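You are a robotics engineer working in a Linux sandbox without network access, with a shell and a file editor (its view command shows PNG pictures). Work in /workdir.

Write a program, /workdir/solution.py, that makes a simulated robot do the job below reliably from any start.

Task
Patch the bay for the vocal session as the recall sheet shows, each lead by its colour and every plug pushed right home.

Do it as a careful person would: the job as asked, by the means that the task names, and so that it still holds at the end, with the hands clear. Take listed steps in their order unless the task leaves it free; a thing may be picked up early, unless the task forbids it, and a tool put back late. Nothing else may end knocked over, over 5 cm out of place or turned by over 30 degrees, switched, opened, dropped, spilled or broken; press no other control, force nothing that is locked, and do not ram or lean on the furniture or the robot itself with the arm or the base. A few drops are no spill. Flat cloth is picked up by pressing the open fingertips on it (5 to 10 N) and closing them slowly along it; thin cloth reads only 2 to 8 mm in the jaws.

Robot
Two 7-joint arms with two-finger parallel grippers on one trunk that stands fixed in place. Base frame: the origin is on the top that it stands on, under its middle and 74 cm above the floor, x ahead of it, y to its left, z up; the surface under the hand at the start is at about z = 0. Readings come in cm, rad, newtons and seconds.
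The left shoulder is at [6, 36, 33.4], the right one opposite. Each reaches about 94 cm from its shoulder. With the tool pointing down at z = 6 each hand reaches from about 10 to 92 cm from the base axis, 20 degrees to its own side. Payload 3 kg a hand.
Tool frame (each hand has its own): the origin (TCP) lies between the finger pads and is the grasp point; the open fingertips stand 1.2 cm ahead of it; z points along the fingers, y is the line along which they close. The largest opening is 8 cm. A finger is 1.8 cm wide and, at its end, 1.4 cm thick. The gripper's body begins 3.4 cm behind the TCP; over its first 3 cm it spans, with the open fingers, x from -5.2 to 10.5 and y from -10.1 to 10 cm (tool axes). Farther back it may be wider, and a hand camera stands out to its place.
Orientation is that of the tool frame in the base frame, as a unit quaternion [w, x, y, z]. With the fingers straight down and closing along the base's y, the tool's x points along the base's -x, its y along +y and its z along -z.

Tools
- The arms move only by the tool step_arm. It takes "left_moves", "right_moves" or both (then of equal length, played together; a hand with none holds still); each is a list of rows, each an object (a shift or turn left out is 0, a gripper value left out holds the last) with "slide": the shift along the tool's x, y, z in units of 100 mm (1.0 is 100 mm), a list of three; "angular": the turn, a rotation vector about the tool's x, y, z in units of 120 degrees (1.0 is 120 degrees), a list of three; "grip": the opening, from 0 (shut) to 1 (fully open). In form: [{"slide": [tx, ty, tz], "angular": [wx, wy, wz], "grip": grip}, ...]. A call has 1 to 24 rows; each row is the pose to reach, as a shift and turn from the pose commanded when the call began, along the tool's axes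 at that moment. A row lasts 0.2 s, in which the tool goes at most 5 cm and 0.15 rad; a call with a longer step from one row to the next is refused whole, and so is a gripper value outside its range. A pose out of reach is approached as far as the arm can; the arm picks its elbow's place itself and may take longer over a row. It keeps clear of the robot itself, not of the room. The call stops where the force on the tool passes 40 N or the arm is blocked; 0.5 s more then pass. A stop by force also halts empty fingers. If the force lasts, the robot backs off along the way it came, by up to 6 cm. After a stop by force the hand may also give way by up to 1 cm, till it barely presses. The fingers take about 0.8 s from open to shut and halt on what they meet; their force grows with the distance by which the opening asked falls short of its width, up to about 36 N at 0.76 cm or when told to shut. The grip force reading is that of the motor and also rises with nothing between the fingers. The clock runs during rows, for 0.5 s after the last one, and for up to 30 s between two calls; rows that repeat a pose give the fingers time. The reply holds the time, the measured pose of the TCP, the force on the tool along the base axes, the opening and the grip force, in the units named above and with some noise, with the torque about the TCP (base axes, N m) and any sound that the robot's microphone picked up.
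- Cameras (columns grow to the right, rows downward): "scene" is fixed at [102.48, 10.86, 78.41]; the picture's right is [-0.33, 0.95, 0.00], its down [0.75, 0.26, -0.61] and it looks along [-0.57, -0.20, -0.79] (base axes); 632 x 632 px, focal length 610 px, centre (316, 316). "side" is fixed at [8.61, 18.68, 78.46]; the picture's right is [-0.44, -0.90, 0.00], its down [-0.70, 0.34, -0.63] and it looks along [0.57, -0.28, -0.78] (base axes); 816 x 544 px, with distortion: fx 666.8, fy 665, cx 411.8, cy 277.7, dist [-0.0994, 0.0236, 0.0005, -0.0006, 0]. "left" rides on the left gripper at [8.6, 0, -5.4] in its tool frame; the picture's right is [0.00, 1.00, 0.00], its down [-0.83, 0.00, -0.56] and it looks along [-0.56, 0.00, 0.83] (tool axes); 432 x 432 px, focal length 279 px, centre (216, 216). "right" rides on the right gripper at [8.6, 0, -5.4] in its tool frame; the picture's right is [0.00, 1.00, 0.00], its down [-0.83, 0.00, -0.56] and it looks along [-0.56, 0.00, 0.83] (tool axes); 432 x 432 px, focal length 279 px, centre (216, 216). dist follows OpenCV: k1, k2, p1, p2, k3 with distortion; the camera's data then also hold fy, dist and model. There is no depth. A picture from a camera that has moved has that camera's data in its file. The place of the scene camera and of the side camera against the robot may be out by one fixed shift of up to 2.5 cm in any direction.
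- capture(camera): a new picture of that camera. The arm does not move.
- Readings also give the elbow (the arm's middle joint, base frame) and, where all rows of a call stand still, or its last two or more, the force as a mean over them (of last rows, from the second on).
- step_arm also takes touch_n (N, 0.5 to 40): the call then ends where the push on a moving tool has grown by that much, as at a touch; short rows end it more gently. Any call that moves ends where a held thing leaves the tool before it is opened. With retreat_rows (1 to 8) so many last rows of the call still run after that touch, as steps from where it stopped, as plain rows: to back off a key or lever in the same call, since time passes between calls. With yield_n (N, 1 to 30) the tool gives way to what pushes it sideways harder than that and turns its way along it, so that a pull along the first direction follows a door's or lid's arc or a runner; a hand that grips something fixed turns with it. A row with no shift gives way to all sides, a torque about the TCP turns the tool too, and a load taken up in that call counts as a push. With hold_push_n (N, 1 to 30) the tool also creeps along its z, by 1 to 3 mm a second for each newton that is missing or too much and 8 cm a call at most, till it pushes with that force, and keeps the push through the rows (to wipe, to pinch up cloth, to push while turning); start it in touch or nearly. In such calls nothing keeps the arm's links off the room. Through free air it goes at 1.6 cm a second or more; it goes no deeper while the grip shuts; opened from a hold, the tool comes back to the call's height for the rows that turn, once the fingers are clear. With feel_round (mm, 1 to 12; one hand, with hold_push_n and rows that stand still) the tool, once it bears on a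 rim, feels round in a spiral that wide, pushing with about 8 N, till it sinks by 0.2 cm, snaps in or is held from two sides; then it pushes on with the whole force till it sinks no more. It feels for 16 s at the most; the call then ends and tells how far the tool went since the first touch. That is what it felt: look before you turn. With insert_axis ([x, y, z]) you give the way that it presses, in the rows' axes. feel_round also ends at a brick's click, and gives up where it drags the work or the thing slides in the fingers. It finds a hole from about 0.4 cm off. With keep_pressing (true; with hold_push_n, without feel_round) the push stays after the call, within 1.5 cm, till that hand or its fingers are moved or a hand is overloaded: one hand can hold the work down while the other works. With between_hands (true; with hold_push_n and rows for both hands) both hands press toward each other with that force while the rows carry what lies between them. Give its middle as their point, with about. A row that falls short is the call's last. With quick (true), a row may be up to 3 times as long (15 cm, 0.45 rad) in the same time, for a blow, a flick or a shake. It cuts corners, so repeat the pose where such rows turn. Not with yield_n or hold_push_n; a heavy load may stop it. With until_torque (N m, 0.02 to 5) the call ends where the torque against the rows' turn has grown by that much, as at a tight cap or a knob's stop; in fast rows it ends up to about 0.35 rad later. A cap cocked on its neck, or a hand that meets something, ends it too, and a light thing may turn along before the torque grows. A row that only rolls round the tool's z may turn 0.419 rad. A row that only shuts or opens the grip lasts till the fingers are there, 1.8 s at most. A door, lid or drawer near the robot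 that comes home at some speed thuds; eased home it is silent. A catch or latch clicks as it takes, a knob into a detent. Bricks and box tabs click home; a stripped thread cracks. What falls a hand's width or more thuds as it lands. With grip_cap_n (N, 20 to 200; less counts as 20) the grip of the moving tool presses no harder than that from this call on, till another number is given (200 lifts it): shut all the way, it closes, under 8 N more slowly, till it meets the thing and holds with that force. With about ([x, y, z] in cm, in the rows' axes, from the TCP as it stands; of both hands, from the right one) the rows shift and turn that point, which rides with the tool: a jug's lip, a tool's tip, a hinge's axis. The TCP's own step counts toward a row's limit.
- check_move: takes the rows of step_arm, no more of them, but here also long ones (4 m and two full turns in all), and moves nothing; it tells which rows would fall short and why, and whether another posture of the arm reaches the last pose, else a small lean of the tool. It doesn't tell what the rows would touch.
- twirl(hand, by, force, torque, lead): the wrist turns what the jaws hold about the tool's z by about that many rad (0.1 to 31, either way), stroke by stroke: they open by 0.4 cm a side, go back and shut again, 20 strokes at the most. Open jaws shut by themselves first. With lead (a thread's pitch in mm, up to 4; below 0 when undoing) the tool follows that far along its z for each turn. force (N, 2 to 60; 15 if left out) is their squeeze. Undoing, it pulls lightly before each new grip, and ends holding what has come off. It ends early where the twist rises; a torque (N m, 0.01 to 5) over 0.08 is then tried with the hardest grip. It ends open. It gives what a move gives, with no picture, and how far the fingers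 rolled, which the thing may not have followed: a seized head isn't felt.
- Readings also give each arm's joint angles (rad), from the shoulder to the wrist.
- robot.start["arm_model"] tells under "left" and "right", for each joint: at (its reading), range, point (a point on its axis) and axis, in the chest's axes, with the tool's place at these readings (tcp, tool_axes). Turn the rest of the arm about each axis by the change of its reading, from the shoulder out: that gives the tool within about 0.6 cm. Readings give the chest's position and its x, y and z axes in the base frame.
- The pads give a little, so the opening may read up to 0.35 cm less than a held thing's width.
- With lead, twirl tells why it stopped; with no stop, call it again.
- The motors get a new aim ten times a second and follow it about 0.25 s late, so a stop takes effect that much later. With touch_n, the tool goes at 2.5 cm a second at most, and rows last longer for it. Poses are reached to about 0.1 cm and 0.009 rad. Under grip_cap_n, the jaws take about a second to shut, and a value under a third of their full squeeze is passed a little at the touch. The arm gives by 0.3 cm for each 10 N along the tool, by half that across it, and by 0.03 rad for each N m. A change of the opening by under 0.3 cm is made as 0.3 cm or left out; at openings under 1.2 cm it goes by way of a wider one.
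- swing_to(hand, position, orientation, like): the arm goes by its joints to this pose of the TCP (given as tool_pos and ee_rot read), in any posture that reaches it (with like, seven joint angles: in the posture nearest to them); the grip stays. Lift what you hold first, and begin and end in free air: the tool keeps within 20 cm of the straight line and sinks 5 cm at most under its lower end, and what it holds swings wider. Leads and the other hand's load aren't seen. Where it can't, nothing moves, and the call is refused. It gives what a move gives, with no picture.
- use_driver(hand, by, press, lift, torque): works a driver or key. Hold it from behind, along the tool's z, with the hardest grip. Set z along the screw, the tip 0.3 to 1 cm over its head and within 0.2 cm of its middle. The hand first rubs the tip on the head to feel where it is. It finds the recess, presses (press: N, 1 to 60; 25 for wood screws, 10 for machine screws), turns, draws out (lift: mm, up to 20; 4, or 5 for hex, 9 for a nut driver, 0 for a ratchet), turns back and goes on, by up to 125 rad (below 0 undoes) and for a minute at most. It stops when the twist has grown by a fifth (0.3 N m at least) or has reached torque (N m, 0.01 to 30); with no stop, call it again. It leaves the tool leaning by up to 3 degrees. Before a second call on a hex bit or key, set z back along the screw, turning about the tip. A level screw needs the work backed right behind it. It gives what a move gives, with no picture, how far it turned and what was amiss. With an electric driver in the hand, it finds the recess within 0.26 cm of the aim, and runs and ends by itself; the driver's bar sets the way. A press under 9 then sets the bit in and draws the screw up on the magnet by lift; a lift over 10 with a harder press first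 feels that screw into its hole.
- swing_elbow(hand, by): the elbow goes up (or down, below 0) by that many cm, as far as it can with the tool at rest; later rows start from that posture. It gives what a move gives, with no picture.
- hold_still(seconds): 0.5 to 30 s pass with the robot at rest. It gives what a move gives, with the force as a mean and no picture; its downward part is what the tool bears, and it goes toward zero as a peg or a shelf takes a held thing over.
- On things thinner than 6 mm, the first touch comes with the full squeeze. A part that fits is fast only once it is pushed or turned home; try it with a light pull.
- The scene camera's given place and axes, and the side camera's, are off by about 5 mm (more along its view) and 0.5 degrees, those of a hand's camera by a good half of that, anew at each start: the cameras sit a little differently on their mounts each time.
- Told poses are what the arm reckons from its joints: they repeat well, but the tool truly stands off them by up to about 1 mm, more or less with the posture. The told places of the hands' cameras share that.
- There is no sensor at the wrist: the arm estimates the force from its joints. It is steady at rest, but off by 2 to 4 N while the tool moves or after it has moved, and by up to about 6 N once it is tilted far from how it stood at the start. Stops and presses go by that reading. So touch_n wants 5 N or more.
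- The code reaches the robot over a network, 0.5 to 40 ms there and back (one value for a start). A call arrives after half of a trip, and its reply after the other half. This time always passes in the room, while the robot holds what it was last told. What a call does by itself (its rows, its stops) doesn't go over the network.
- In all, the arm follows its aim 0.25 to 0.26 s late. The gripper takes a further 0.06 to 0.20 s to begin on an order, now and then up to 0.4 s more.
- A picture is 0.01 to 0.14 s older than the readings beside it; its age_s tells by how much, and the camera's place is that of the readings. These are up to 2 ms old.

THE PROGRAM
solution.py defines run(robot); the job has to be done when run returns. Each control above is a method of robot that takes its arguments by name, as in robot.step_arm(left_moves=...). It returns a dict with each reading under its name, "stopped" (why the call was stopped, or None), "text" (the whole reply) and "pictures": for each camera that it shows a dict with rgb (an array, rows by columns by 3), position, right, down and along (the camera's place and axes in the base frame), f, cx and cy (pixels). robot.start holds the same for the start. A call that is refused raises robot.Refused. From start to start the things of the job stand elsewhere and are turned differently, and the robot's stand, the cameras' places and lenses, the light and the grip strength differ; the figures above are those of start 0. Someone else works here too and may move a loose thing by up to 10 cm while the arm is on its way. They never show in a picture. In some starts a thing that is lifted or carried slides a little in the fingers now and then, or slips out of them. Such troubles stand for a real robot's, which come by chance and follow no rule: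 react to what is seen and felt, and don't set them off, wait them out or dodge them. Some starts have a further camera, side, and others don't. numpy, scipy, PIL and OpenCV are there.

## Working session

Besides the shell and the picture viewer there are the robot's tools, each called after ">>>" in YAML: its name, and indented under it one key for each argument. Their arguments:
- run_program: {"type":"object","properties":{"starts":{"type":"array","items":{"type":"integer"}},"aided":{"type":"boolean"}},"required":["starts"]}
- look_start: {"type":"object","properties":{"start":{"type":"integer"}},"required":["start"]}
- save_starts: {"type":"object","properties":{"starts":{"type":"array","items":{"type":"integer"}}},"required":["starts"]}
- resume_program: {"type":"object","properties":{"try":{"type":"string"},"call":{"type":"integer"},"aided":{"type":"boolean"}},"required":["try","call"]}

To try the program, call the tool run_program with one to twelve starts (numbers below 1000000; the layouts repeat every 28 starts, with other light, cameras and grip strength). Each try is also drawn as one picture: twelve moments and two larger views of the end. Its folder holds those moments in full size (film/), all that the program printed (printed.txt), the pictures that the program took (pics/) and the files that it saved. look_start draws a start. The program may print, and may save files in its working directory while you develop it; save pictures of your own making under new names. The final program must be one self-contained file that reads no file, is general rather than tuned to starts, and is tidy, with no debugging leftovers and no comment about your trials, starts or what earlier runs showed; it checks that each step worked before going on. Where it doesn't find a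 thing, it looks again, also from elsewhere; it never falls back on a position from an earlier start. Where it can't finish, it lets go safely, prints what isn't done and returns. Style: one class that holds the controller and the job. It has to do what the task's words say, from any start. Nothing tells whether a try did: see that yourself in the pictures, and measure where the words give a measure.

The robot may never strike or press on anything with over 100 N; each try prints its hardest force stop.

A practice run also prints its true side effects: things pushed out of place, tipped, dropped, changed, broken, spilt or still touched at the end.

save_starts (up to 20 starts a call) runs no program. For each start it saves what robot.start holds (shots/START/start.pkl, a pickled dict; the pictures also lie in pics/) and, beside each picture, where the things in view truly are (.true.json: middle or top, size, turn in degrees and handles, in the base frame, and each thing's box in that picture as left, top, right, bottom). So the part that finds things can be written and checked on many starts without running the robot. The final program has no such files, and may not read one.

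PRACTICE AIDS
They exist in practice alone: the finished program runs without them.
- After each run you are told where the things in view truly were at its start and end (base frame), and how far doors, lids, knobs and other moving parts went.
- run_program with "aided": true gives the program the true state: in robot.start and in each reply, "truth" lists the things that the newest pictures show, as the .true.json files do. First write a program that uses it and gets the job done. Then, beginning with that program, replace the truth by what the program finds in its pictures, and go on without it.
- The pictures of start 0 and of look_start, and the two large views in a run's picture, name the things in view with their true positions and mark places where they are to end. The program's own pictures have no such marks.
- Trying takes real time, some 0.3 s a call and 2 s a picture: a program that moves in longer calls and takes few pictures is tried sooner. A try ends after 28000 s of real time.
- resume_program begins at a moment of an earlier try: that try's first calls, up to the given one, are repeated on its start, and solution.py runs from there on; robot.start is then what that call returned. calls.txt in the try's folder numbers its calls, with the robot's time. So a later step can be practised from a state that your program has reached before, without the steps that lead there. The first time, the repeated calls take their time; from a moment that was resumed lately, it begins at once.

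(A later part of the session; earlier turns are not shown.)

```bash
cd /workdir/dev; wc -l src/*; cat src/00_head.py
```

```text
  260 src/00_head.py
  218 src/10_motion.py
  226 src/20_look.py
  205 src/30_plugs.py
  192 src/40_plan.py
  211 src/50_hands.py
  151 src/90_tail.py
 1463 total
"""Patches a jack bay as its recall sheet shows.

Lengths are in cm. A pose is a 4x4 matrix. A plug is a 2x3 array: its shoulder (where
the metal shaft meets the barrel) and its axis (from the tip toward the cable).
A socket is (row, column); a heading is in degrees from the bay's front.
"""
import itertools
from collections import Counter
from types import SimpleNamespace

import cv2
import numpy as np
from numpy.linalg import inv, norm
from scipy.optimize import least_squares
from scipy.spatial.transform import Rotation

HANDS = ("left", "right")
X, Y, Z = np.eye(3)

# The leads: hue (degrees) and its tolerance for each colour, and the plug's profile.
HUES = {"red": (0, 12), "orange": (24, 11), "yellow": (49, 13), "green": (135, 35),
        "purple": (272, 28), "white": None}
SHAFT, BARREL, RELIEF = 3.0, 2.8, 1.0
TIP_R, SHAFT_R, BARREL_R = 0.18, 0.315, 0.69
NUT = 0.15  # height of a plug's shoulder over the bay when it is home
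HOME = 0.3  # a plug that is seen to stand out of its socket by more is not home
STEPS = 12  # the most steps spent on one lead
DOUBTFUL, LIKELY, SURE = 0.46, 0.57, 0.67  # how well a plug fits the pictures
OPEN = 2.0  # the fingers' opening round a plug
SNAG = 13  # a push or pull (N) that shows the moving hand has met something
FELL_SHORT = "the arm fell short"
STEEP = 28  # the least slant of the hand to a plug; only a socket holds the plug against it

# Samples of half a plug's outline: place (along, sideways), normal (likewise), radius of an end face.
WHOLE_PLUG = np.array([(-SHAFT, 0, -1, 0, TIP_R)] * 2
                      + [(along, SHAFT_R, 0, 1, 0) for along in np.linspace(-2.4, -0.4, 6)]
                      + [(0, side, -1, 0, BARREL_R) for side in (0.1, 0.25, 0.4, 0.52)]
                      + [(along, BARREL_R, 0, 1, 0) for along in np.linspace(0.25, BARREL - 0.25, 8)]
                      + [(BARREL, side, 1, 0, BARREL_R) for side in (0.52, 0.58)]
                      + [(BARREL + along, 0.45 - 0.13 * along, 0, 1, 0) for along in (0.45, 0.65, 0.85)])
METAL = np.tile(WHOLE_PLUG[:, 0] < 0, 2)
PLUG_END = np.array([(-SHAFT, side, -1, 0, TIP_R) for side in (0.02, 0.06, 0.1)]
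                    + [(-SHAFT + along, TIP_R + 0.45 * along, -0.46, 0.89, 0) for along in (0.06, 0.12, 0.18, 0.24)]
                    + [(along, SHAFT_R, 0, 1, 0) for along in np.linspace(-2.6, -0.3, 5)]
                    + [(0, side, -1, 0, BARREL_R) for side in np.linspace(0.4, 0.6, 6)]
                    + [(along, BARREL_R, 0, 1, 0) for along in np.linspace(0.15, 1, 6)])

# Balls along a plug and its cable: place, radius and how much it matters not to touch them.
PLUG_BALLS = np.array([[-2.6, -1.7, -0.8, 0.5, 1.4, 2.3, 3.4, 4.5, 6, 8, 11, 14],
                       [SHAFT_R] * 3 + [BARREL_R] * 3 + [0.42] + [0.25] * 5,
                       [4, 4, 4, 8, 8, 8, 12, 4, 2, 1, 0.6, 0.3]])

# The bay: its frame lies amid the sockets' mouths, with y toward the lettered row.
REAR, FRONT = 0, 1
SOCKETS = np.array([[[(3.5 - column) * 3.1, (row - 0.5) * 4.2, 0] for column in range(8)]
                    for row in (REAR, FRONT)])
BAY_HEIGHT = 5.0
BAY_BOX = np.array([[-13.4, -5.5, -10], [13.4, 5.5, 0]])
CABLE_BOX = np.array([[-16, -8, -10], [17, 8, 17]])  # where the patched cables arch

# The sheet: its frame lies mid lower edge, with x to the reader's right and y up the page.
DOTS = np.array([[[(column - 3.5) * 4.457, height, 0] for column in range(8)]
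                 for height in (21.25, 15.2)])
SHEET_SLOPE = 60
SHEET_BOX = np.array([[-22, 0, -15], [22, 31.5, 0.8]])

# What the arms keep out of: the mast between them and all beyond the work area.
ROOM_BOXES = np.array([[[-10, -5, 0], [9, 6, 120]], [[-99, -99, 0], [150, -62, 150]],
                       [[100, -99, 0], [150, 15, 35]]])
PARK_PLACE = np.array([32, 44, 45])  # of the left hand; the right one parks opposite
PARK_BOX = np.array([[-25, 28, 36], [39, 60, 90]])

# The hand as boxes in the tool frame; the finger is the one on +y, shut.
FINGER_BOXES = np.array([[[-0.9, 0, -0.8], [0.9, 1.4, 1.2]], [[-1, 0.3, -1.7], [1, 2.0, -0.8]],
                         [[-1, 0.8, -3.4], [1, 2.6, -1.7]]])
BODY_BOXES = np.array([[[-2.2, -10.1, -7], [2.2, 10.1, -3.4]], [[-3, -10.1, -11], [3, 10.1, -7]],
                       [[-5.2, -1.8, -8.3], [-2, 1.8, -4.7]], [[7.4, -1.6, -6.3], [10.2, 1.6, -4.9]],
                       [[7.4, -1.6, -8.8], [11.3, 1.6, -6.3]], [[2, -1, -10], [8, 1, -7.5]],
                       [[-4.6, -4.6, -22], [4.6, 4.6, -11]]])


def unit(v):
    return v / (norm(v, axis=-1, keepdims=True) + 1e-12)


def pose(position=(0, 0, 0), axes=np.eye(3)):
    result = np.eye(4)
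    result[:3, :3], result[:3, 3] = axes, position
    return result


def turn(axis, degrees):
    return pose(axes=Rotation.from_rotvec(axis * np.radians(degrees)).as_matrix())


def frame(position, z, x):
    """The pose with this z axis, and its x axis as near to the given one as can be."""
    y = unit(np.cross(z, x))
    return pose(position, np.stack([np.cross(y, unit(z)), y, unit(z)], axis=1))


def transform(poses, points):
    """Points moved by one pose, or a list of points moved by each of many poses."""
    if poses.ndim == 2:
        return points @ poses[:3, :3].T + poses[:3, 3]
    return points @ poses[:, :3, :3].transpose(0, 2, 1) + poses[:, None, :3, 3]


def moved(by, plug):
    return np.array([transform(by, plug[0]), by[:3, :3] @ plug[1]])


def middle(plug):
    """The middle of a plug's barrel."""
    return plug[0] + BARREL / 2 * plug[1]


def other_side(plug, plugs, side):
    """To which side (1 or -1) a plug's cable loops back, for a hand that comes from this side."""
    other = max(plugs, key=lambda other: norm(other[0] - plug[0]))
    return np.sign([1, 8] @ (other - plug) @ np.cross(side, plug[1]))


def rotation_vector(poses):
    return Rotation.from_matrix(poses[..., :3, :3]).as_rotvec()


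def wrapped(degrees):
    return (degrees + 180) % 360 - 180


def lattice(*axes):
    return np.stack(np.meshgrid(*axes, indexing="ij"), axis=-1).reshape(-1, len(axes))


def ramp(value, low, high):
    return np.clip((value - low) / (high - low), 0, 1)


def box_gap(points, box):
    """Distance of points from a box; below zero inside it."""
    out = np.maximum(box[0] - points, points - box[1])
    return norm(np.maximum(out, 0), axis=-1) + np.minimum(out.max(axis=-1), 0)


def hand_boxes(opening):
    finger = FINGER_BOXES + opening / 2 * Y
    return np.concatenate([finger, np.sort(finger * [1, -1, 1], axis=1), BODY_BOXES])


def box_points(box, spacing):
    return lattice(*(np.linspace(low, high, 3 + int((high - low) / spacing)) for low, high in box.T))


def camera_pose(picture):
    return frame(picture["position"], np.array(picture["along"]), np.array(picture["right"]))


def project(view, points):
    local = transform(inv(view.camera), points)
    return view.focal * local[..., :2] / np.maximum(local[..., 2:], 1e-3) + view.centre


def sample(image, pixels):
    """The image's values at these pixels; zero outside it."""
    flat = np.clip(pixels.reshape(-1, 2), -9, 9999).astype(np.float32)
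    padded = np.pad(flat, ((0, -len(flat) % 1024), (0, 0))).reshape(-1, 1024, 2)
    values = cv2.remap(image.astype(np.float32, copy=False), padded, None, cv2.INTER_LINEAR)
    return values.reshape(-1, *image.shape[2:])[:len(flat)].reshape(pixels.shape[:-1] + image.shape[2:])


def blur(image, sigma):
    return cv2.GaussianBlur(image.astype(np.float32), (0, 0), sigma)


def disc(radius):
    return cv2.getStructuringElement(cv2.MORPH_ELLIPSE, (2 * int(radius) + 1,) * 2)


def pixels_per_cm(view, point):
    return view.focal[0] / max(transform(inv(view.camera), point)[2], 8)


def against_ground(view, scale):
    """The log ratio of each pixel's colours to those of its surroundings."""
    ground = cv2.medianBlur(view.raw, 2 * int(3 * scale) + 1) + np.float32(10)
    return np.log((blur(view.raw, 0.7) + 10) / ground)


def colour_map(view, colour, scale):
    """How much each pixel looks like a lead of this colour (0 to 1), at scale pixels per cm."""
    hue, saturation, value = cv2.split(cv2.cvtColor(blur(view.rgb, 0.7), cv2.COLOR_RGB2HSV))
    if HUES[colour]:
        centre, tolerance = HUES[colour]
        off = abs((hue - centre + 180) % 360 - 180) / tolerance
        return ramp(off, 1.15, 0.75) * ramp(saturation, 0.22, 0.48) * ramp(value, 0.05, 0.12)
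    ratio = against_ground(view, scale)
    light = ratio.mean(axis=2) + 3 * np.clip(blur(ratio[..., 0] - ratio[..., 2], 1), 0, 0.05)
    peak = np.clip(cv2.dilate(light, disc(0.3 * scale)), 0.33, 0.8)
    burnt_out = ramp(view.raw.min(axis=2), 215, 240)
    return ramp(light / peak, 0.2, 0.6) * np.maximum(ramp(saturation, 0.32, 0.22), burnt_out)


def outline(plugs, eye, samples=WHOLE_PLUG):
    """Points on each plug's outline as seen from the eye, and their outward normals."""
    along, sideways, lengthwise, outward, rim = np.vstack([samples, samples * [1, -1, 1, -1, 1]]).T[..., None]
    shoulder, axis = plugs[:, None, 0], plugs[:, None, 1]
    spine = shoulder + along * axis
    sight = unit(spine - eye)
    slant = (sight * axis).sum(axis=-1, keepdims=True)
    across = unit(np.cross(axis, shoulder - eye))
    bulge = -np.sign(slant) * lengthwise * np.sqrt(np.maximum(rim ** 2 - sideways ** 2, 0))
    return (spine + sideways * across + bulge * np.cross(across, axis),
            lengthwise * unit(axis - slant * sight) + outward * across)


def grip(slant):
    """The tool's pose in the frame of a plug (z to its tip) that the pads hold at this slant."""
    angle = np.radians(slant)
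    offset = 1.2 * np.sin(angle) + 0.9 * abs(np.cos(angle)) - BARREL_R
    return pose([offset, 0, -np.interp(slant, [30, 45, 90], [2.35, 2.28, 1.5])]) @ turn(Y, -slant)


def cheapest(options):
    return min(filter(None, options), key=lambda option: option.cost, default=None)


def held_at(slant):
    """A plug in the tool frame, as the pads hold it at this slant."""
    return moved(inv(grip(slant)), [0 * Z, -Z])


class PatchJob:
    """The controller of both arms and the job.

    A step that goes wrong raises RuntimeError; a move for which there is no way raises
    LookupError, with nothing moved.
    """

    def __init__(self, robot):
        self.robot = robot
        self.readings = dict(robot.start)
        self.random = np.random.default_rng(0)
        self.arms = {hand: self.arm_model(hand) for hand in HANDS}
        self.aim = {hand: self.tool(hand) for hand in HANDS}
        self.grey = {name: np.full(3, 128.0) for name in robot.start["pictures"]}
        self.correction = {name: np.eye(4) for name in robot.start["pictures"]}
        self.mount = {hand: inv(self.tool(hand)) @ camera_pose(robot.start["pictures"][hand]) for hand in HANDS}
        self.parked = set()
        self.bay = None
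        self.bay_for = {}  # the bay's pose as each arm reckons it
        self.sheet = None
        self.patch = {}  # colour: (rear socket, front socket)
        self.proud = {}  # socket: how far its plug stands out of it; 0 once it has snapped home
        self.jammed = set()  # sockets whose plug has to come out again
        self.detours = Counter()  # how often a lead has been moved to be easier to take
        self.sounds = ""  # what has been heard in this step
        self.setbacks = dict.fromkeys(HUES, 0)  # steps in a row that went wrong
        self.loose = {colour: [] for colour in HUES}  # plugs last seen out of the sockets
```

```bash
cd /workdir/dev; cat src/50_hands.py
```

```text
    # ---------------------------------------------------------------- handling plugs

    def holds_plug(self, hand):
        return 0.95 < self.opening(hand) < 1.6

    def check_hold(self, hand):
        if not self.holds_plug(hand):
            raise RuntimeError("no plug is in the fingers")

    def reach(self, colour, grasp):
        """Puts the open fingers round a plug and tells where it is in the tool frame."""
        def tool_for(plug, back):
            return frame(plug[0] + back * grasp.back, -plug[1], grasp.side) @ grasp.approach

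        hand = grasp.hand
        self.set_fingers(hand, 2.6)
        self.travel(hand, grasp.angles)
        self.move_freely(hand, tool_for(grasp.plug, 3), pace=1.5)
        seated = any(np.allclose(grasp.plug, self.seated_plug(socket)) for socket in self.proud)
        plug = grasp.plug if seated else self.confirm(colour, hand, grasp.plug, grasp.side)
        self.set_fingers(hand, grasp.opening)
        self.move(hand, *(tool_for(plug, back) for back in (2.5, 0.6, 0.35, 0.2, 0.1, 0, 0)), pace=1, touch_n=18)
        return moved(inv(self.tool(hand)), plug)

    def pick(self, colour, grasp):
        """Takes a plug by its barrel and tells how it sits in the tool frame."""
        held = self.reach(colour, grasp)
        if norm(transform(grasp.approach, held[0])) > 0.6:
            raise RuntimeError("the fingers met something on the way to the plug")
        self.set_fingers(grasp.hand, 0)
        self.check_hold(grasp.hand)
        self.loose[colour] = []
        return np.array([held[0] * [1, 0, 1], unit(held[1] * [1, 0, 1])])

    def lift(self, grasp, height, ahead):
        """Lifts a plug this high over the bay's top and at least this far ahead of its middle line."""
        hand = grasp.hand
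        _, y, z = transform(inv(self.bay), self.aim[hand][:3, 3])
        if self.over_bay(grasp.plug):
            way = [4 * Z, (max(height, 19) - z) * Z]
        else:
            way = [5 * Z + 1.5 * self.direction(0) * (y < 9), (height - z) * Z]
        way.append(way[-1] + max(ahead - y, 0) * self.direction(0))
        first, *rest = (self.shifted(hand, by) for by in way)
        self.move_freely(hand, first, pace=2)
        if self.move(hand, *rest, pace=2, touch_n=SNAG + 3) not in (None, FELL_SHORT):
            raise RuntimeError("the hand or the lead is caught")
        self.check_hold(hand)

    def lift_for(self, colour, grasp, socket=None):
        """How high and how far ahead to lift a plug; a free lead has to come clear of the bay altogether."""
        if self.out(colour) == 2:
            return (31, 22) if self.over_bay(grasp.plug) else (7.5, 14)
        return (7.5, 12) if socket is None else (9, 7) if socket[0] == FRONT else (18.5, -9)

    def stand_up(self, hand, goal):
        """Rolls the wrist toward a posture on the spot, so that the lead hangs clear of the others."""
        angles, arm = self.joints(hand), self.arms[hand]
        roll = np.clip((goal - angles)[[4, 6]] @ [np.cos(goal[5]), 1], -np.pi, np.pi)
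        angles[6] = np.clip(angles[6] + roll, arm.low[6] + 0.15, arm.high[6] - 0.15)
        tool = self.forward(hand, angles[None])[0]
        angles, cost = self.postures(hand, pose(max(0, 19 - tool[0, 2, 3]) * Z) @ tool, angles)
        self.swing(hand, angles[np.isfinite(cost)])

    def carry(self, colour, hand, held, socket):
        """Brings the held plug over a socket; tells how it sits then, and how it is to go in."""
        for attempt in range(3):
            seat = self.choose_seat(colour, hand, held, socket, self.joints(hand))
            if not np.isfinite(seat.cost):
                raise RuntimeError("the plug cannot be set in as it is held")
            if self.out(colour) == 2 and not attempt:
                self.stand_up(hand, seat.angles)
            self.glide(hand, seat.angles)
            before, held = held, self.held_plug(hand, held)
            if norm(held - before) < 0.3:
                break
        seated = self.seat_pose(hand, held, socket, seat.heading)
        self.move_freely(hand, *(pose(by) @ seated for by in self.lead_in(colour, socket, seat.heading)), pace=1.5)
        return self.held_plug(hand, held, trust=0.12), seat

    def push(self, hand, force):
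        """Feels round for the socket and pushes down; tells whether the plug was felt to go in."""
        felt = self.move(hand, *[self.aim[hand]] * 4, hold_push_n=force, feel_round=3,
                         insert_axis=(-self.aim[hand][2, :3]).tolist())
        self.check_hold(hand)
        return "it sank" in (felt or "")

    def snapped(self):
        return self.sounds.rfind("snap") > self.sounds.rfind("pop")

    def standing_out(self, hand, held, socket):
        """How far the held plug stands out of the socket, if its shaft is in it."""
        pads = [1, 2] @ moved(self.tool(hand), held)
        return norm(pads - self.socket_place(socket, hand)) - 2

    def insert(self, hand, held, socket, seat):
        """Feels the plug into the socket and pushes it home.

        The camera is least sure how a plug leans toward or away from it, so after a miss the
        hand tries again farther forward and back.
        """
        for forward in (0, 0.4, -0.4, 0.9, 0, 1.4, -0.9, 0.5, 1.9):
            aside = pose(-forward * self.direction(seat.heading))
            over, close = (aside @ self.seat_pose(hand, held, socket, seat.heading, SHAFT + gap) for gap in (0.8, 0.15))
            self.move(hand, over, close, pace=0.5, touch_n=15)
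            depth = 0.65 if self.push(hand, 11) else 1.4
            if self.standing_out(hand, held, socket) < SHAFT - depth:
                return self.drive_home(hand, held, socket, seat)
            self.move_freely(hand, self.shifted(hand, 2.5 * Z), pace=0.5)
            held = self.held_plug(hand, held, trust=0.06)
        raise RuntimeError("the plug did not find its socket")

    def drive_home(self, hand, held, socket, seat):
        """Straightens a plug that has entered its socket, or takes it anew, and pushes till it snaps."""
        staged = seat.staged
        for attempt in itertools.count():
            proud = max(self.standing_out(hand, held, socket), HOME)
            self.proud[socket] = 0 if self.snapped() else proud
            if self.snapped():
                return
            if attempt == 5:
                raise RuntimeError("the plug would not go home")
            if proud < 1.7 and (staged or attempt) or attempt == 3:
                staged = False
                self.set_fingers(hand, OPEN)
                self.move(hand, self.seat_pose(hand, held_at(STEEP), socket, seat.heading, proud), pace=0.5, touch_n=20)
                self.set_fingers(hand, 0)
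                self.check_hold(hand)
                held = moved(inv(self.tool(hand)), self.seated_plug(socket, hand))
            else:
                self.move(hand, self.seat_pose(hand, held, socket, seat.heading, proud), pace=0.3, touch_n=15)
            self.push(hand, 12 if staged else 30 if attempt else 27)

    def release(self, colour, hand):
        """Lets go of a plug in its socket and draws the hand out from among the cables."""
        self.set_fingers(hand, OPEN)
        away = unit(self.aim[hand][:3, 0] * [1, 1, 0])
        backward = self.out(colour) or transform(inv(self.bay), self.aim[hand][:3, 3])[1] > 0
        way = [(7, 4), (7, 12)] if backward else [(2, 4), (5, 11), (5, 20)]
        for share in (1, 0.75, 0.5):
            tools = np.array([self.shifted(hand, share * back * away + up * Z) for back, up in way])
            if np.isfinite(self.postures(hand, tools, self.joints(hand))[1]).all():
                break
        if self.move(hand, *tools, pace=1.5, touch_n=SNAG):
            self.unhook(hand)

    def relay(self, colour, grasp):
        """Lays a lead where a hand can take it for the bay."""
        hand = grasp.hand
        held = self.pick(colour, grasp)
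        self.lift(grasp, *self.lift_for(colour, grasp))
        lying = grasp.spot @ grasp.hold
        angles = self.postures(hand, lying[None])[0]
        self.glide(hand, self.postures(hand, (pose(11 * Z) @ lying)[None], angles)[0][0])
        self.move_freely(hand, pose(4 * Z) @ lying, pace=2)
        self.move(hand, pose(0.2 * Z) @ lying, touch_n=15)
        self.set_fingers(hand, OPEN)
        self.move_freely(hand, self.shifted(hand, 12 * Z), pace=2)
        self.loose[colour] = [moved(lying, held)]

    def make_room(self, colour, wanted):
        """Pushes aside what lies against a plug, by spreading the fingers at its shaft or its cable."""
        options = [grasp for hand, plug, along in itertools.product(self.bay_for, self.loose[colour], (3, -3))
                   for grasp in self.grasps(hand, plug, pose([0.12, 0, along]) @ grip(90), 1.3)]
        if not options:
            raise RuntimeError(f"no hand can take a {colour} plug")
        for grasp in options:
            grasp.cost += self.random.uniform(0, 2) + (3 if wanted and wanted.plug is not grasp.plug else 0)
        grasp = cheapest(options)
        self.reach(colour, grasp)
        self.set_fingers(grasp.hand, 6)
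        self.move_freely(grasp.hand, self.shifted(grasp.hand, 12 * Z), pace=2)
        self.survey([other for other in self.patch if self.loose[other]])

    def rise(self, hand):
        """Takes an empty hand gently up into free air, and tells whether it got there."""
        away = unit(self.aim[hand][:3, 0] * [1, 1, 0])
        height = np.clip(26 - self.aim[hand][2, 3], 4, 20)
        stopped = self.move(hand, self.shifted(hand, height * (Z + 0.25 * away)), pace=1.5, touch_n=SNAG)
        return stopped in (None, FELL_SHORT)

    def unhook(self, hand):
        """Frees a hand that has caught a cable: it sinks a little, steps aside and rises again."""
        for heading in (0, 0, 90, -90, 180, 0):
            aside = turn(Z, heading)[:3, :3] @ unit(self.aim[hand][:3, 0] * [1, 1, 0])
            self.move(hand, self.shifted(hand, -1.5 * Z), pace=0.5, touch_n=20)
            self.move(hand, self.shifted(hand, 3 * aside), opening=3, pace=0.5, touch_n=SNAG)
            if self.rise(hand):
                return

    def set_down(self, hand):
        """Lowers a held plug to the table in front of the bay."""
        _, y, z = transform(inv(self.bay), self.aim[hand][:3, 3])
        up, ahead = max(18 - z, 0) * Z * (y < 6), max(12 - y, 0) * self.direction(0)
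        if not self.move(hand, self.shifted(hand, up), self.shifted(hand, up + ahead), pace=0.5, touch_n=20):
            tools = np.array([self.shifted(hand, -down * Z) for down in range(40)])
            self.move(hand, tools[max(np.argmax(self.hand_gap(tools, OPEN) < 2.5) - 1, 0)], pace=0.5, touch_n=12)

    def recover(self):
        """Sets down a loose plug that is held, lets go and takes the working hand back into free air."""
        for hand in set(HANDS) - self.parked:
            self.aim[hand] = self.tool(hand)
            place = self.aim[hand][:3, 3]
            if self.holds_plug(hand) and all(norm(middle(self.seated_plug(socket)) - place) > 2.5
                                             for socket in self.proud):
                self.set_down(hand)
            self.set_fingers(hand, max(self.opening(hand), OPEN))
            self.move(hand, self.shifted(hand, -3 * self.aim[hand][:3, 2] + 2 * Z), pace=0.5, touch_n=SNAG)
            if not self.rise(hand):
                self.unhook(hand)
```

```bash
cd /workdir/dev; cat src/90_tail.py
```

```text
    # ---------------------------------------------------------------- the job

    def prepare(self, attempt):
        """Finds the bay and reads the sheet; each attempt begins with another camera."""
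        for hand in HANDS:
            self.move_freely(hand, self.shifted(hand, max(0, 40 - self.aim[hand][2, 3]) * Z), opening=8)
        for hand in HANDS:
            self.park(hand)
        cameras = [name for name in ("scene", "side", "right", "left") if name in self.grey]
        for name in cameras[attempt:] + cameras[:attempt]:
            self.bay = self.spot_bay(self.look(name))
            if self.bay is not None:
                break
        else:
            raise RuntimeError("the bay was not found")
        self.sheet = self.bay @ pose([0, -6, -BAY_HEIGHT]) @ turn(Z, 180) @ turn(X, SHEET_SLOPE)
        self.calibrate("left")
        self.read_sheet()
        self.calibrate("right")

    def locate(self, colour):
        """Finds a lead's loose plugs: where they should be, else on the table, else on the bay."""
        def as_noted():
            places = [middle(plug) for plug in self.loose[colour]]
            return places and self.find(colour, places[0], 9, places[0][2] + 1.5)

        def at_bay(x, y, z):
            return self.find(colour, transform(self.bay, np.array([x, y, z])), 12, 10)

        x = np.mean([SOCKETS[socket][0] for socket in self.patch[colour]])
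        if not (as_noted() or at_bay(x, 7, -1)):
            self.survey([colour])
            return as_noted() or at_bay(9, 1, 1) or at_bay(-9, 1, 1)
        return self.loose[colour]

    def reseat(self, colour, socket):
        """Pushes home a plug that stands out of its socket; failing that, it counts as jammed."""
        self.jammed.add(socket)
        grasp = self.choose_grasp(colour, [self.seated_plug(socket)], slants=(STEEP, 42))
        if grasp is None:
            raise RuntimeError("no hand can push its plug home")
        held = self.pick(colour, grasp)
        self.push(grasp.hand, 30)
        self.drive_home(grasp.hand, held, socket, SimpleNamespace(heading=self.heading(grasp.side), staged=False))
        self.jammed.remove(socket)
        self.release(colour, grasp.hand)

    def plug_in(self, colour, grasp):
        """Takes a plug, which may be in its socket already, and puts it home."""
        held = self.pick(colour, grasp)
        self.proud.pop(grasp.socket, None)
        self.lift(grasp, *self.lift_for(colour, grasp, grasp.socket))
        held, seat = self.carry(colour, grasp.hand, held, grasp.socket)
        self.insert(grasp.hand, held, grasp.socket, seat)
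        self.release(colour, grasp.hand)

    def replug(self, colour, socket):
        """Draws a plug out and high up and sets it in anew, so that its lead falls differently."""
        self.jammed.discard(socket)
        grasp = self.choose_grasp(colour, [self.seated_plug(socket)], socket)
        if grasp is None:
            raise RuntimeError("no hand can draw its plug out")
        self.plug_in(colour, grasp)

    def advance(self, colour):
        """Takes the next step that a lead needs."""
        rear, front = self.patch[colour]
        for socket in (front, rear):
            if self.proud.get(socket):
                return self.replug(colour, socket) if socket in self.jammed else self.reseat(colour, socket)
        if self.out(colour) == 2:
            return self.begin_lead(colour)
        return self.finish_lead(colour, *((rear, front) if front in self.proud else (front, rear)))

    def begin_lead(self, colour):
        """Plugs in a lead's first plug, or first makes that easier; after setbacks it tries each way in turn."""
        plugs, setbacks = self.locate(colour), self.setbacks[colour] % 4
        if not plugs:
            raise RuntimeError(f"the {colour} lead was not found")
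        ways = {self.plug_in: setbacks < 2 and cheapest(self.choose_first(colour, plug, plugs) for plug in plugs)}
        if not ways[self.plug_in] or ways[self.plug_in].cost > 12:
            ways[self.relay] = setbacks < 3 and self.choose_relay(colour, plugs)
            ways[self.make_room] = self.choose_with_room(colour, plugs)
        costs = {way: grasp.cost + (way != self.plug_in) * (8 + 20 * self.detours[colour, way])
                 for way, grasp in ways.items() if grasp}
        way = min(costs, key=costs.get, default=self.make_room)
        self.detours[colour, way] += 1
        way(colour, ways.get(way))

    def finish_lead(self, colour, socket, other):
        """Plugs in a lead's second plug; if that cannot be taken, it moves it or the first."""
        plugs, setbacks = self.locate(colour), self.setbacks[colour] % 4
        grasp = setbacks < 2 and self.choose_grasp(colour, plugs, socket)
        if grasp:
            return self.plug_in(colour, grasp)
        grasp = setbacks < 3 and self.choose_relay(colour, plugs)
        self.detours[colour, socket] += 1
        if grasp and self.detours[colour, socket] % 3:
            return self.relay(colour, grasp)
        return self.replug(colour, other)

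    def unfinished(self):
        """The leads still to do; short spans come first, so that the longer ones arch over them."""
        def span(colour):
            (_, rear), (_, front) = self.patch[colour]
            return abs(rear - front), rear

        return [colour for colour in sorted(self.patch, key=span)
                if any(self.proud.get(socket) != 0 for socket in self.patch[colour])]

    def attempt(self, step, *arguments):
        """Takes a step and tells whether it worked; if not, it lets go and backs off."""
        try:
            step(*arguments)
            return True
        except (RuntimeError, LookupError, ValueError) as trouble:
            print(f"Setback: {trouble}")
            if step != self.recover:
                self.attempt(self.recover)
            return False

    def patch_leads(self):
        """Works on each lead until it is home; one that gives trouble waits till the others are done."""
        steps = dict.fromkeys(self.patch, 0)
        while self.unfinished():
            colour = min(self.unfinished(), key=lambda colour: steps[colour] // 6)
            if steps[colour] == STEPS:
                return
            steps[colour] += 1
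            self.sounds = ""
            worked = self.attempt(self.advance, colour)
            self.setbacks[colour] = 0 if worked else self.setbacks[colour] + 1
            if not worked or "pop" in self.sounds or not self.unfinished():
                self.attempt(self.inspect)

    def work(self):
        if any(self.attempt(self.prepare, attempt) for attempt in range(3)):
            self.attempt(self.survey, list(self.patch))
            self.patch_leads()
        for hand in HANDS:
            self.attempt(self.park, hand)
        if not self.patch:
            print("Not done: the bay or its recall sheet could not be made out.")
        elif self.unfinished():
            print("Not done: these leads are not home:", ", ".join(self.unfinished()))
        else:
            print("Done: the bay is patched as the recall sheet shows.")


def run(robot):
    PatchJob(robot).work()
```

```bash
cd /workdir/dev; cat src/40_plan.py
```

```text
    # ---------------------------------------------------------------- planning

    def out(self, colour):
        """How many of a lead's plugs are out of the sockets."""
        return sum(socket not in self.proud for socket in self.patch[colour])

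    def anchor(self, colour, socket=None):
        """Where a lead is tethered by a plug in another socket than this one, if it is."""
        ends = [end for end in self.patch[colour] if end in self.proud and end != socket]
        return self.socket_place(ends[0]) if ends else None

    def seat_pose(self, hand, held, socket, heading, proud=0):
        """The tool's pose that stands the held plug in a socket, with the hand on this side."""
        upright = frame(self.socket_place(socket, hand) + proud * Z, -Z, self.direction(heading))
        return upright @ inv(frame(held[0], -held[1], X - Z))

    def lead_in(self, colour, socket, heading):
        """The way to just over a socket, as shifts from where the tool ends up.

        A free lead comes in low from the front, so that its other plug ends up leaning on
        the bay. A tethered plug comes down on the hand's side, to nudge other cables aside.
        """
        front, side, over = self.direction(0), self.direction(heading), (SHAFT + 1.2) * Z
        if self.anchor(colour, socket) is None:
            return [12 * front + 11 * Z, 10 * front + over, over]
        return [5 * side + (16 if socket[0] == REAR else 8) * Z, 2.5 * side + 7.3 * Z, over]

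    def choose_seat(self, colour, hand, held, socket, posture):
        """The best side for the hand at a socket, and the posture from which to come in.

        Where the hand cannot go all the way down as it holds the plug, the seat is staged:
        the plug goes in half way and is then taken more steeply.
        """
        def in_the_way(tools):
            return (self.crowding(tools, 1.6, self.seated_plug(socket))
                    + np.where(self.hand_gap(tools, OPEN) > 0.3, 0, np.inf))

        anchor = self.anchor(colour, socket)
        tethered = anchor is not None
        free = np.arange(-30, 31, 5) if socket[0] == FRONT else np.array([-110, -100, -90, -80, 80, 90, 100, 110])
        headings = np.arange(-150, 151, 10) if tethered else free
        tools = np.array([self.seat_pose(hand, held, socket, heading) for heading in headings])
        steep = tools @ frame(held[0], -held[1], X - Z) @ grip(STEEP)
        starts = np.array([pose(self.lead_in(colour, socket, heading)[0]) for heading in headings]) @ tools
        angles, cost = self.postures(hand, tools)
        if tethered:
            near, near_cost = self.postures(hand, tools, posture)
            angles, cost = np.where((near_cost < cost + 2)[:, None], near, angles), np.minimum(near_cost, cost + 2)
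        angles, start_cost = self.postures(hand, starts, angles)
        direct, staged = in_the_way(tools), 2 + np.maximum(in_the_way(pose(1.1 * Z) @ tools), in_the_way(steep))
        cost += start_cost / 2 + np.minimum(direct, staged)
        if tethered:
            harmless = 175 + 6 * norm(self.socket_place(socket) - anchor)
            twist = abs(self.twist(hand, posture, angles, anchor, socket))
            cost += np.interp(twist - harmless, [0, 100, 300], [0, 25, 40])
            cost += 10 * ramp(abs(angles - posture).max(axis=1), 2.3, 3)
        cost += abs(headings) / (12 if socket[0] == FRONT else 80)
        best = cost.argmin()
        return SimpleNamespace(cost=cost[best], heading=headings[best], staged=staged[best] < direct[best],
                               angles=angles[best])

    def twist(self, hand, start, ends, anchor, socket):
        """How far the cable is twisted on the way to each posture over a socket; much twist throws a loop."""
        tools = self.forward(hand, np.linspace(start, ends, 12).reshape(-1, 7))[0]
        turned = np.diff(self.heading(tools[:, :3, 1]).reshape(12, -1), axis=0)
        swept = self.heading(self.socket_place(socket) - anchor) - self.heading(tools[0, :3, 3] - anchor)
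        return wrapped(turned).sum(axis=0) - 2 * wrapped(swept)

    def grasps(self, hand, plug, hold, opening=OPEN, skew=0):
        """The ways for a hand to take a plug with this hold; fingers that come askew turn it as they shut."""
        pads = pose(hold[2, 3] * Z)
        approach = pads @ turn(X, skew) @ inv(pads) @ hold
        opening += 2.5 * abs(np.tan(np.radians(skew)))
        upright = plug[1, 2] > 0.7
        natural = frame(plug[0], -plug[1], self.direction(0) if upright else Z)
        rolls = np.arange(-180, 180, 7.5)
        frames = np.array([natural @ turn(Z, roll) for roll in rolls])
        clear = self.hand_gap(frames @ approach, opening) > -0.3
        if not clear.any():
            return []
        rolls, frames = rolls[clear], frames[clear]
        tools = frames @ approach
        backs = unit(frames[:, :3, 0] + (2 if self.over_bay(plug) and upright else 0.2) * plug[1])
        starts = np.array([pose(9 * back) for back in backs]) @ tools
        angles, cost = self.postures(hand, tools)
        angles, start_cost = self.postures(hand, starts, angles)
        crowding = self.crowding(tools, opening, plug)
        cost += start_cost / 2 + crowding + abs(rolls) / (6 if not upright else 60 if self.over_bay(plug) else 10)
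        cost += np.where(self.hand_gap(starts, opening) > 1, 0, np.inf)
        return [SimpleNamespace(cost=cost[k], crowding=crowding[k], hand=hand, plug=plug, hold=hold, approach=approach,
                                opening=opening, side=frames[k, :3, 0], back=backs[k], angles=angles[k])
                for k in np.flatnonzero(np.isfinite(cost))]

    def over_bay(self, plug):
        x, y, _ = transform(inv(self.bay), middle(plug))
        return abs(x) < BAY_BOX[1, 0] and y < BAY_BOX[1, 1]

    def choose_grasp(self, colour, plugs, socket=None, slants=(44, 51, 60, 70), makeshifts=((0, 0),)):
        """The best way to take one of these plugs: for a socket, or just to lay it elsewhere.

        A makeshift hold stays so far shy of the usual depth and comes at the plug so many degrees askew.
        """
        options = []
        for (shy, skew), (rank, slant), hand in itertools.product(makeshifts, enumerate(slants), self.bay_for):
            handicap = rank * (rank + 1) + 15 * shy + abs(skew) / 5
            if cheapest(options) and cheapest(options).cost < handicap:
                continue
            hold = pose(shy * X + abs(skew) / 100 * Z) @ grip(slant)
            grasps = [grasp for plug in plugs for grasp in self.grasps(hand, plug, hold, skew=skew)
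                      if grasp.crowding < (25 if self.over_bay(plug) else 8)]
            for grasp in grasps:
                grasp.cost += handicap + (hand in self.parked) + self.random.uniform(0, 2 * self.setbacks[colour])
            for _ in range(3 if socket and self.anchor(colour, socket) is not None else 1):
                grasp = cheapest(grasps)
                grasps = [other for other in grasps if other.side @ grasp.side < 0.8]
                if grasp and socket:
                    seat = self.choose_seat(colour, hand, held_at(slant), socket, grasp.angles)
                    grasp.cost, grasp.socket, grasp.heading = grasp.cost + seat.cost, socket, seat.heading
                options.append(grasp)
        return cheapest(grasp for grasp in options if grasp and grasp.cost < 60)

    def choose_first(self, colour, plug, plugs):
        """The best way to begin a free lead with this one of its plugs, and the socket for it."""
        rear, front = self.patch[colour]
        options = []
        for socket in [front] if (FRONT, rear[1]) in self.proud else [front, rear]:
            grasp = self.choose_grasp(colour, [plug], socket)
            if grasp:
                hang = 5 * other_side(plug, plugs, grasp.side) * turn(Z, grasp.heading)[:3, 0]
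                grasp.cost += self.second_cost(colour, socket, hang)
                options += [grasp] if grasp.cost < 90 else []
        return cheapest(options)

    def choose_with_room(self, colour, plugs):
        """The best way to begin a free lead if no loose plug were in the way."""
        loose, self.loose = self.loose, {}
        grasp = cheapest(self.choose_first(colour, plug, plugs) for plug in plugs)
        self.loose = loose
        return grasp

    def second_cost(self, colour, first, hang):
        """The cost of the second plug, if it hangs so from the first and comes to lean on the bay's front."""
        x, y, _ = SOCKETS[first] + hang
        if y < -0.5:
            return np.inf
        leaning = moved(self.bay, [[x, BAY_BOX[1, 1] + 1.4, SHAFT - BAY_HEIGHT], unit(Z - 0.3 * Y)])
        self.proud[first] = 0
        grasp = self.choose_grasp(colour, [leaning], self.patch[colour][first[0] == REAR], slants=[44])
        del self.proud[first]
        return (grasp.cost if grasp else 50) + 25 * ramp(abs(x), 11, 15)

    def choose_spot(self, colour, grasp):
        """A plug's frame where it has room on the table and a hand can take it for the bay."""
        anchor, own = self.anchor(colour), grasp.plug
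        yaws = np.arange(-30, 31, 15) if anchor is None else [-95, -70, 70, 95]
        spots = np.array([frame(transform(self.bay, np.array([x, y, BARREL_R - BAY_HEIGHT])), -self.direction(yaw), Z)
                          for x, y, yaw in lattice(np.arange(-26, 26, 1.5), [10, 12, 15, 18], yaws)])
        laid = np.stack([spots[:, :3, 3], -spots[:, :3, 2]], axis=1)
        cost = norm(laid - own, axis=2) @ [0.4, 1] + self.random.uniform(0, 1 + 2 * self.setbacks[colour], len(laid))
        body = transform(spots, np.outer([2, 0, -1.5, -3], Z))
        for plug in sum(self.loose.values(), []):
            if norm(middle(plug) - middle(own)) > 1.2:
                lead = plug[0] + np.outer(np.arange(-SHAFT, 17), plug[1])
                cost += 10 * ramp(norm(body[:, :, None] - lead, axis=3).min(axis=(1, 2)), 4, 1.5)
        if anchor is None:
            others = [plug for plug in self.loose[colour] if plug is not own] or [own]
            cost += [8 * (other_side(plug, others, Z) * other_side(own, others, Z) < 0) for plug in laid]
        else:
            cost += 20 * ramp(norm(laid[:, 0] + 8 * laid[:, 1] - anchor, axis=1), 13, 20)
        cost[np.minimum(self.hand_gap(spots @ grip(44), 3), self.hand_gap(spots @ grasp.hold, 3)) < -0.3] += 100
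        spots, cost = spots[np.argsort(cost)[:250]], np.sort(cost)[:250]
        cost += self.postures(grasp.hand, spots @ grasp.hold)[1]
        for hand, yaw in itertools.product(self.bay_for, (-10, 10)):
            cost += np.minimum(self.postures(hand, spots @ turn(X, yaw) @ grip(44))[1], 10) / 2
        return spots[cost.argmin()]

    def choose_relay(self, colour, plugs):
        """The best way to lay a lead elsewhere; its cost includes that of beginning the lead from there."""
        options = []
        for plug in plugs:
            grasp = self.choose_grasp(colour, [plug], None, (90, 70, 110, 45), lattice([0, 0.3], [0, -30, 30, -52, 52]))
            if grasp:
                grasp.spot = self.choose_spot(colour, grasp)
                if self.out(colour) == 2:
                    laid = moved(grasp.spot, [0 * Z, -Z])
                    self.loose[colour] = [laid if other is plug else other for other in plugs]
                    then = self.choose_first(colour, laid, self.loose[colour])
                    self.loose[colour] = plugs
                    grasp.cost += then.cost if then else 90
                options.append(grasp)
        return cheapest(options)
```

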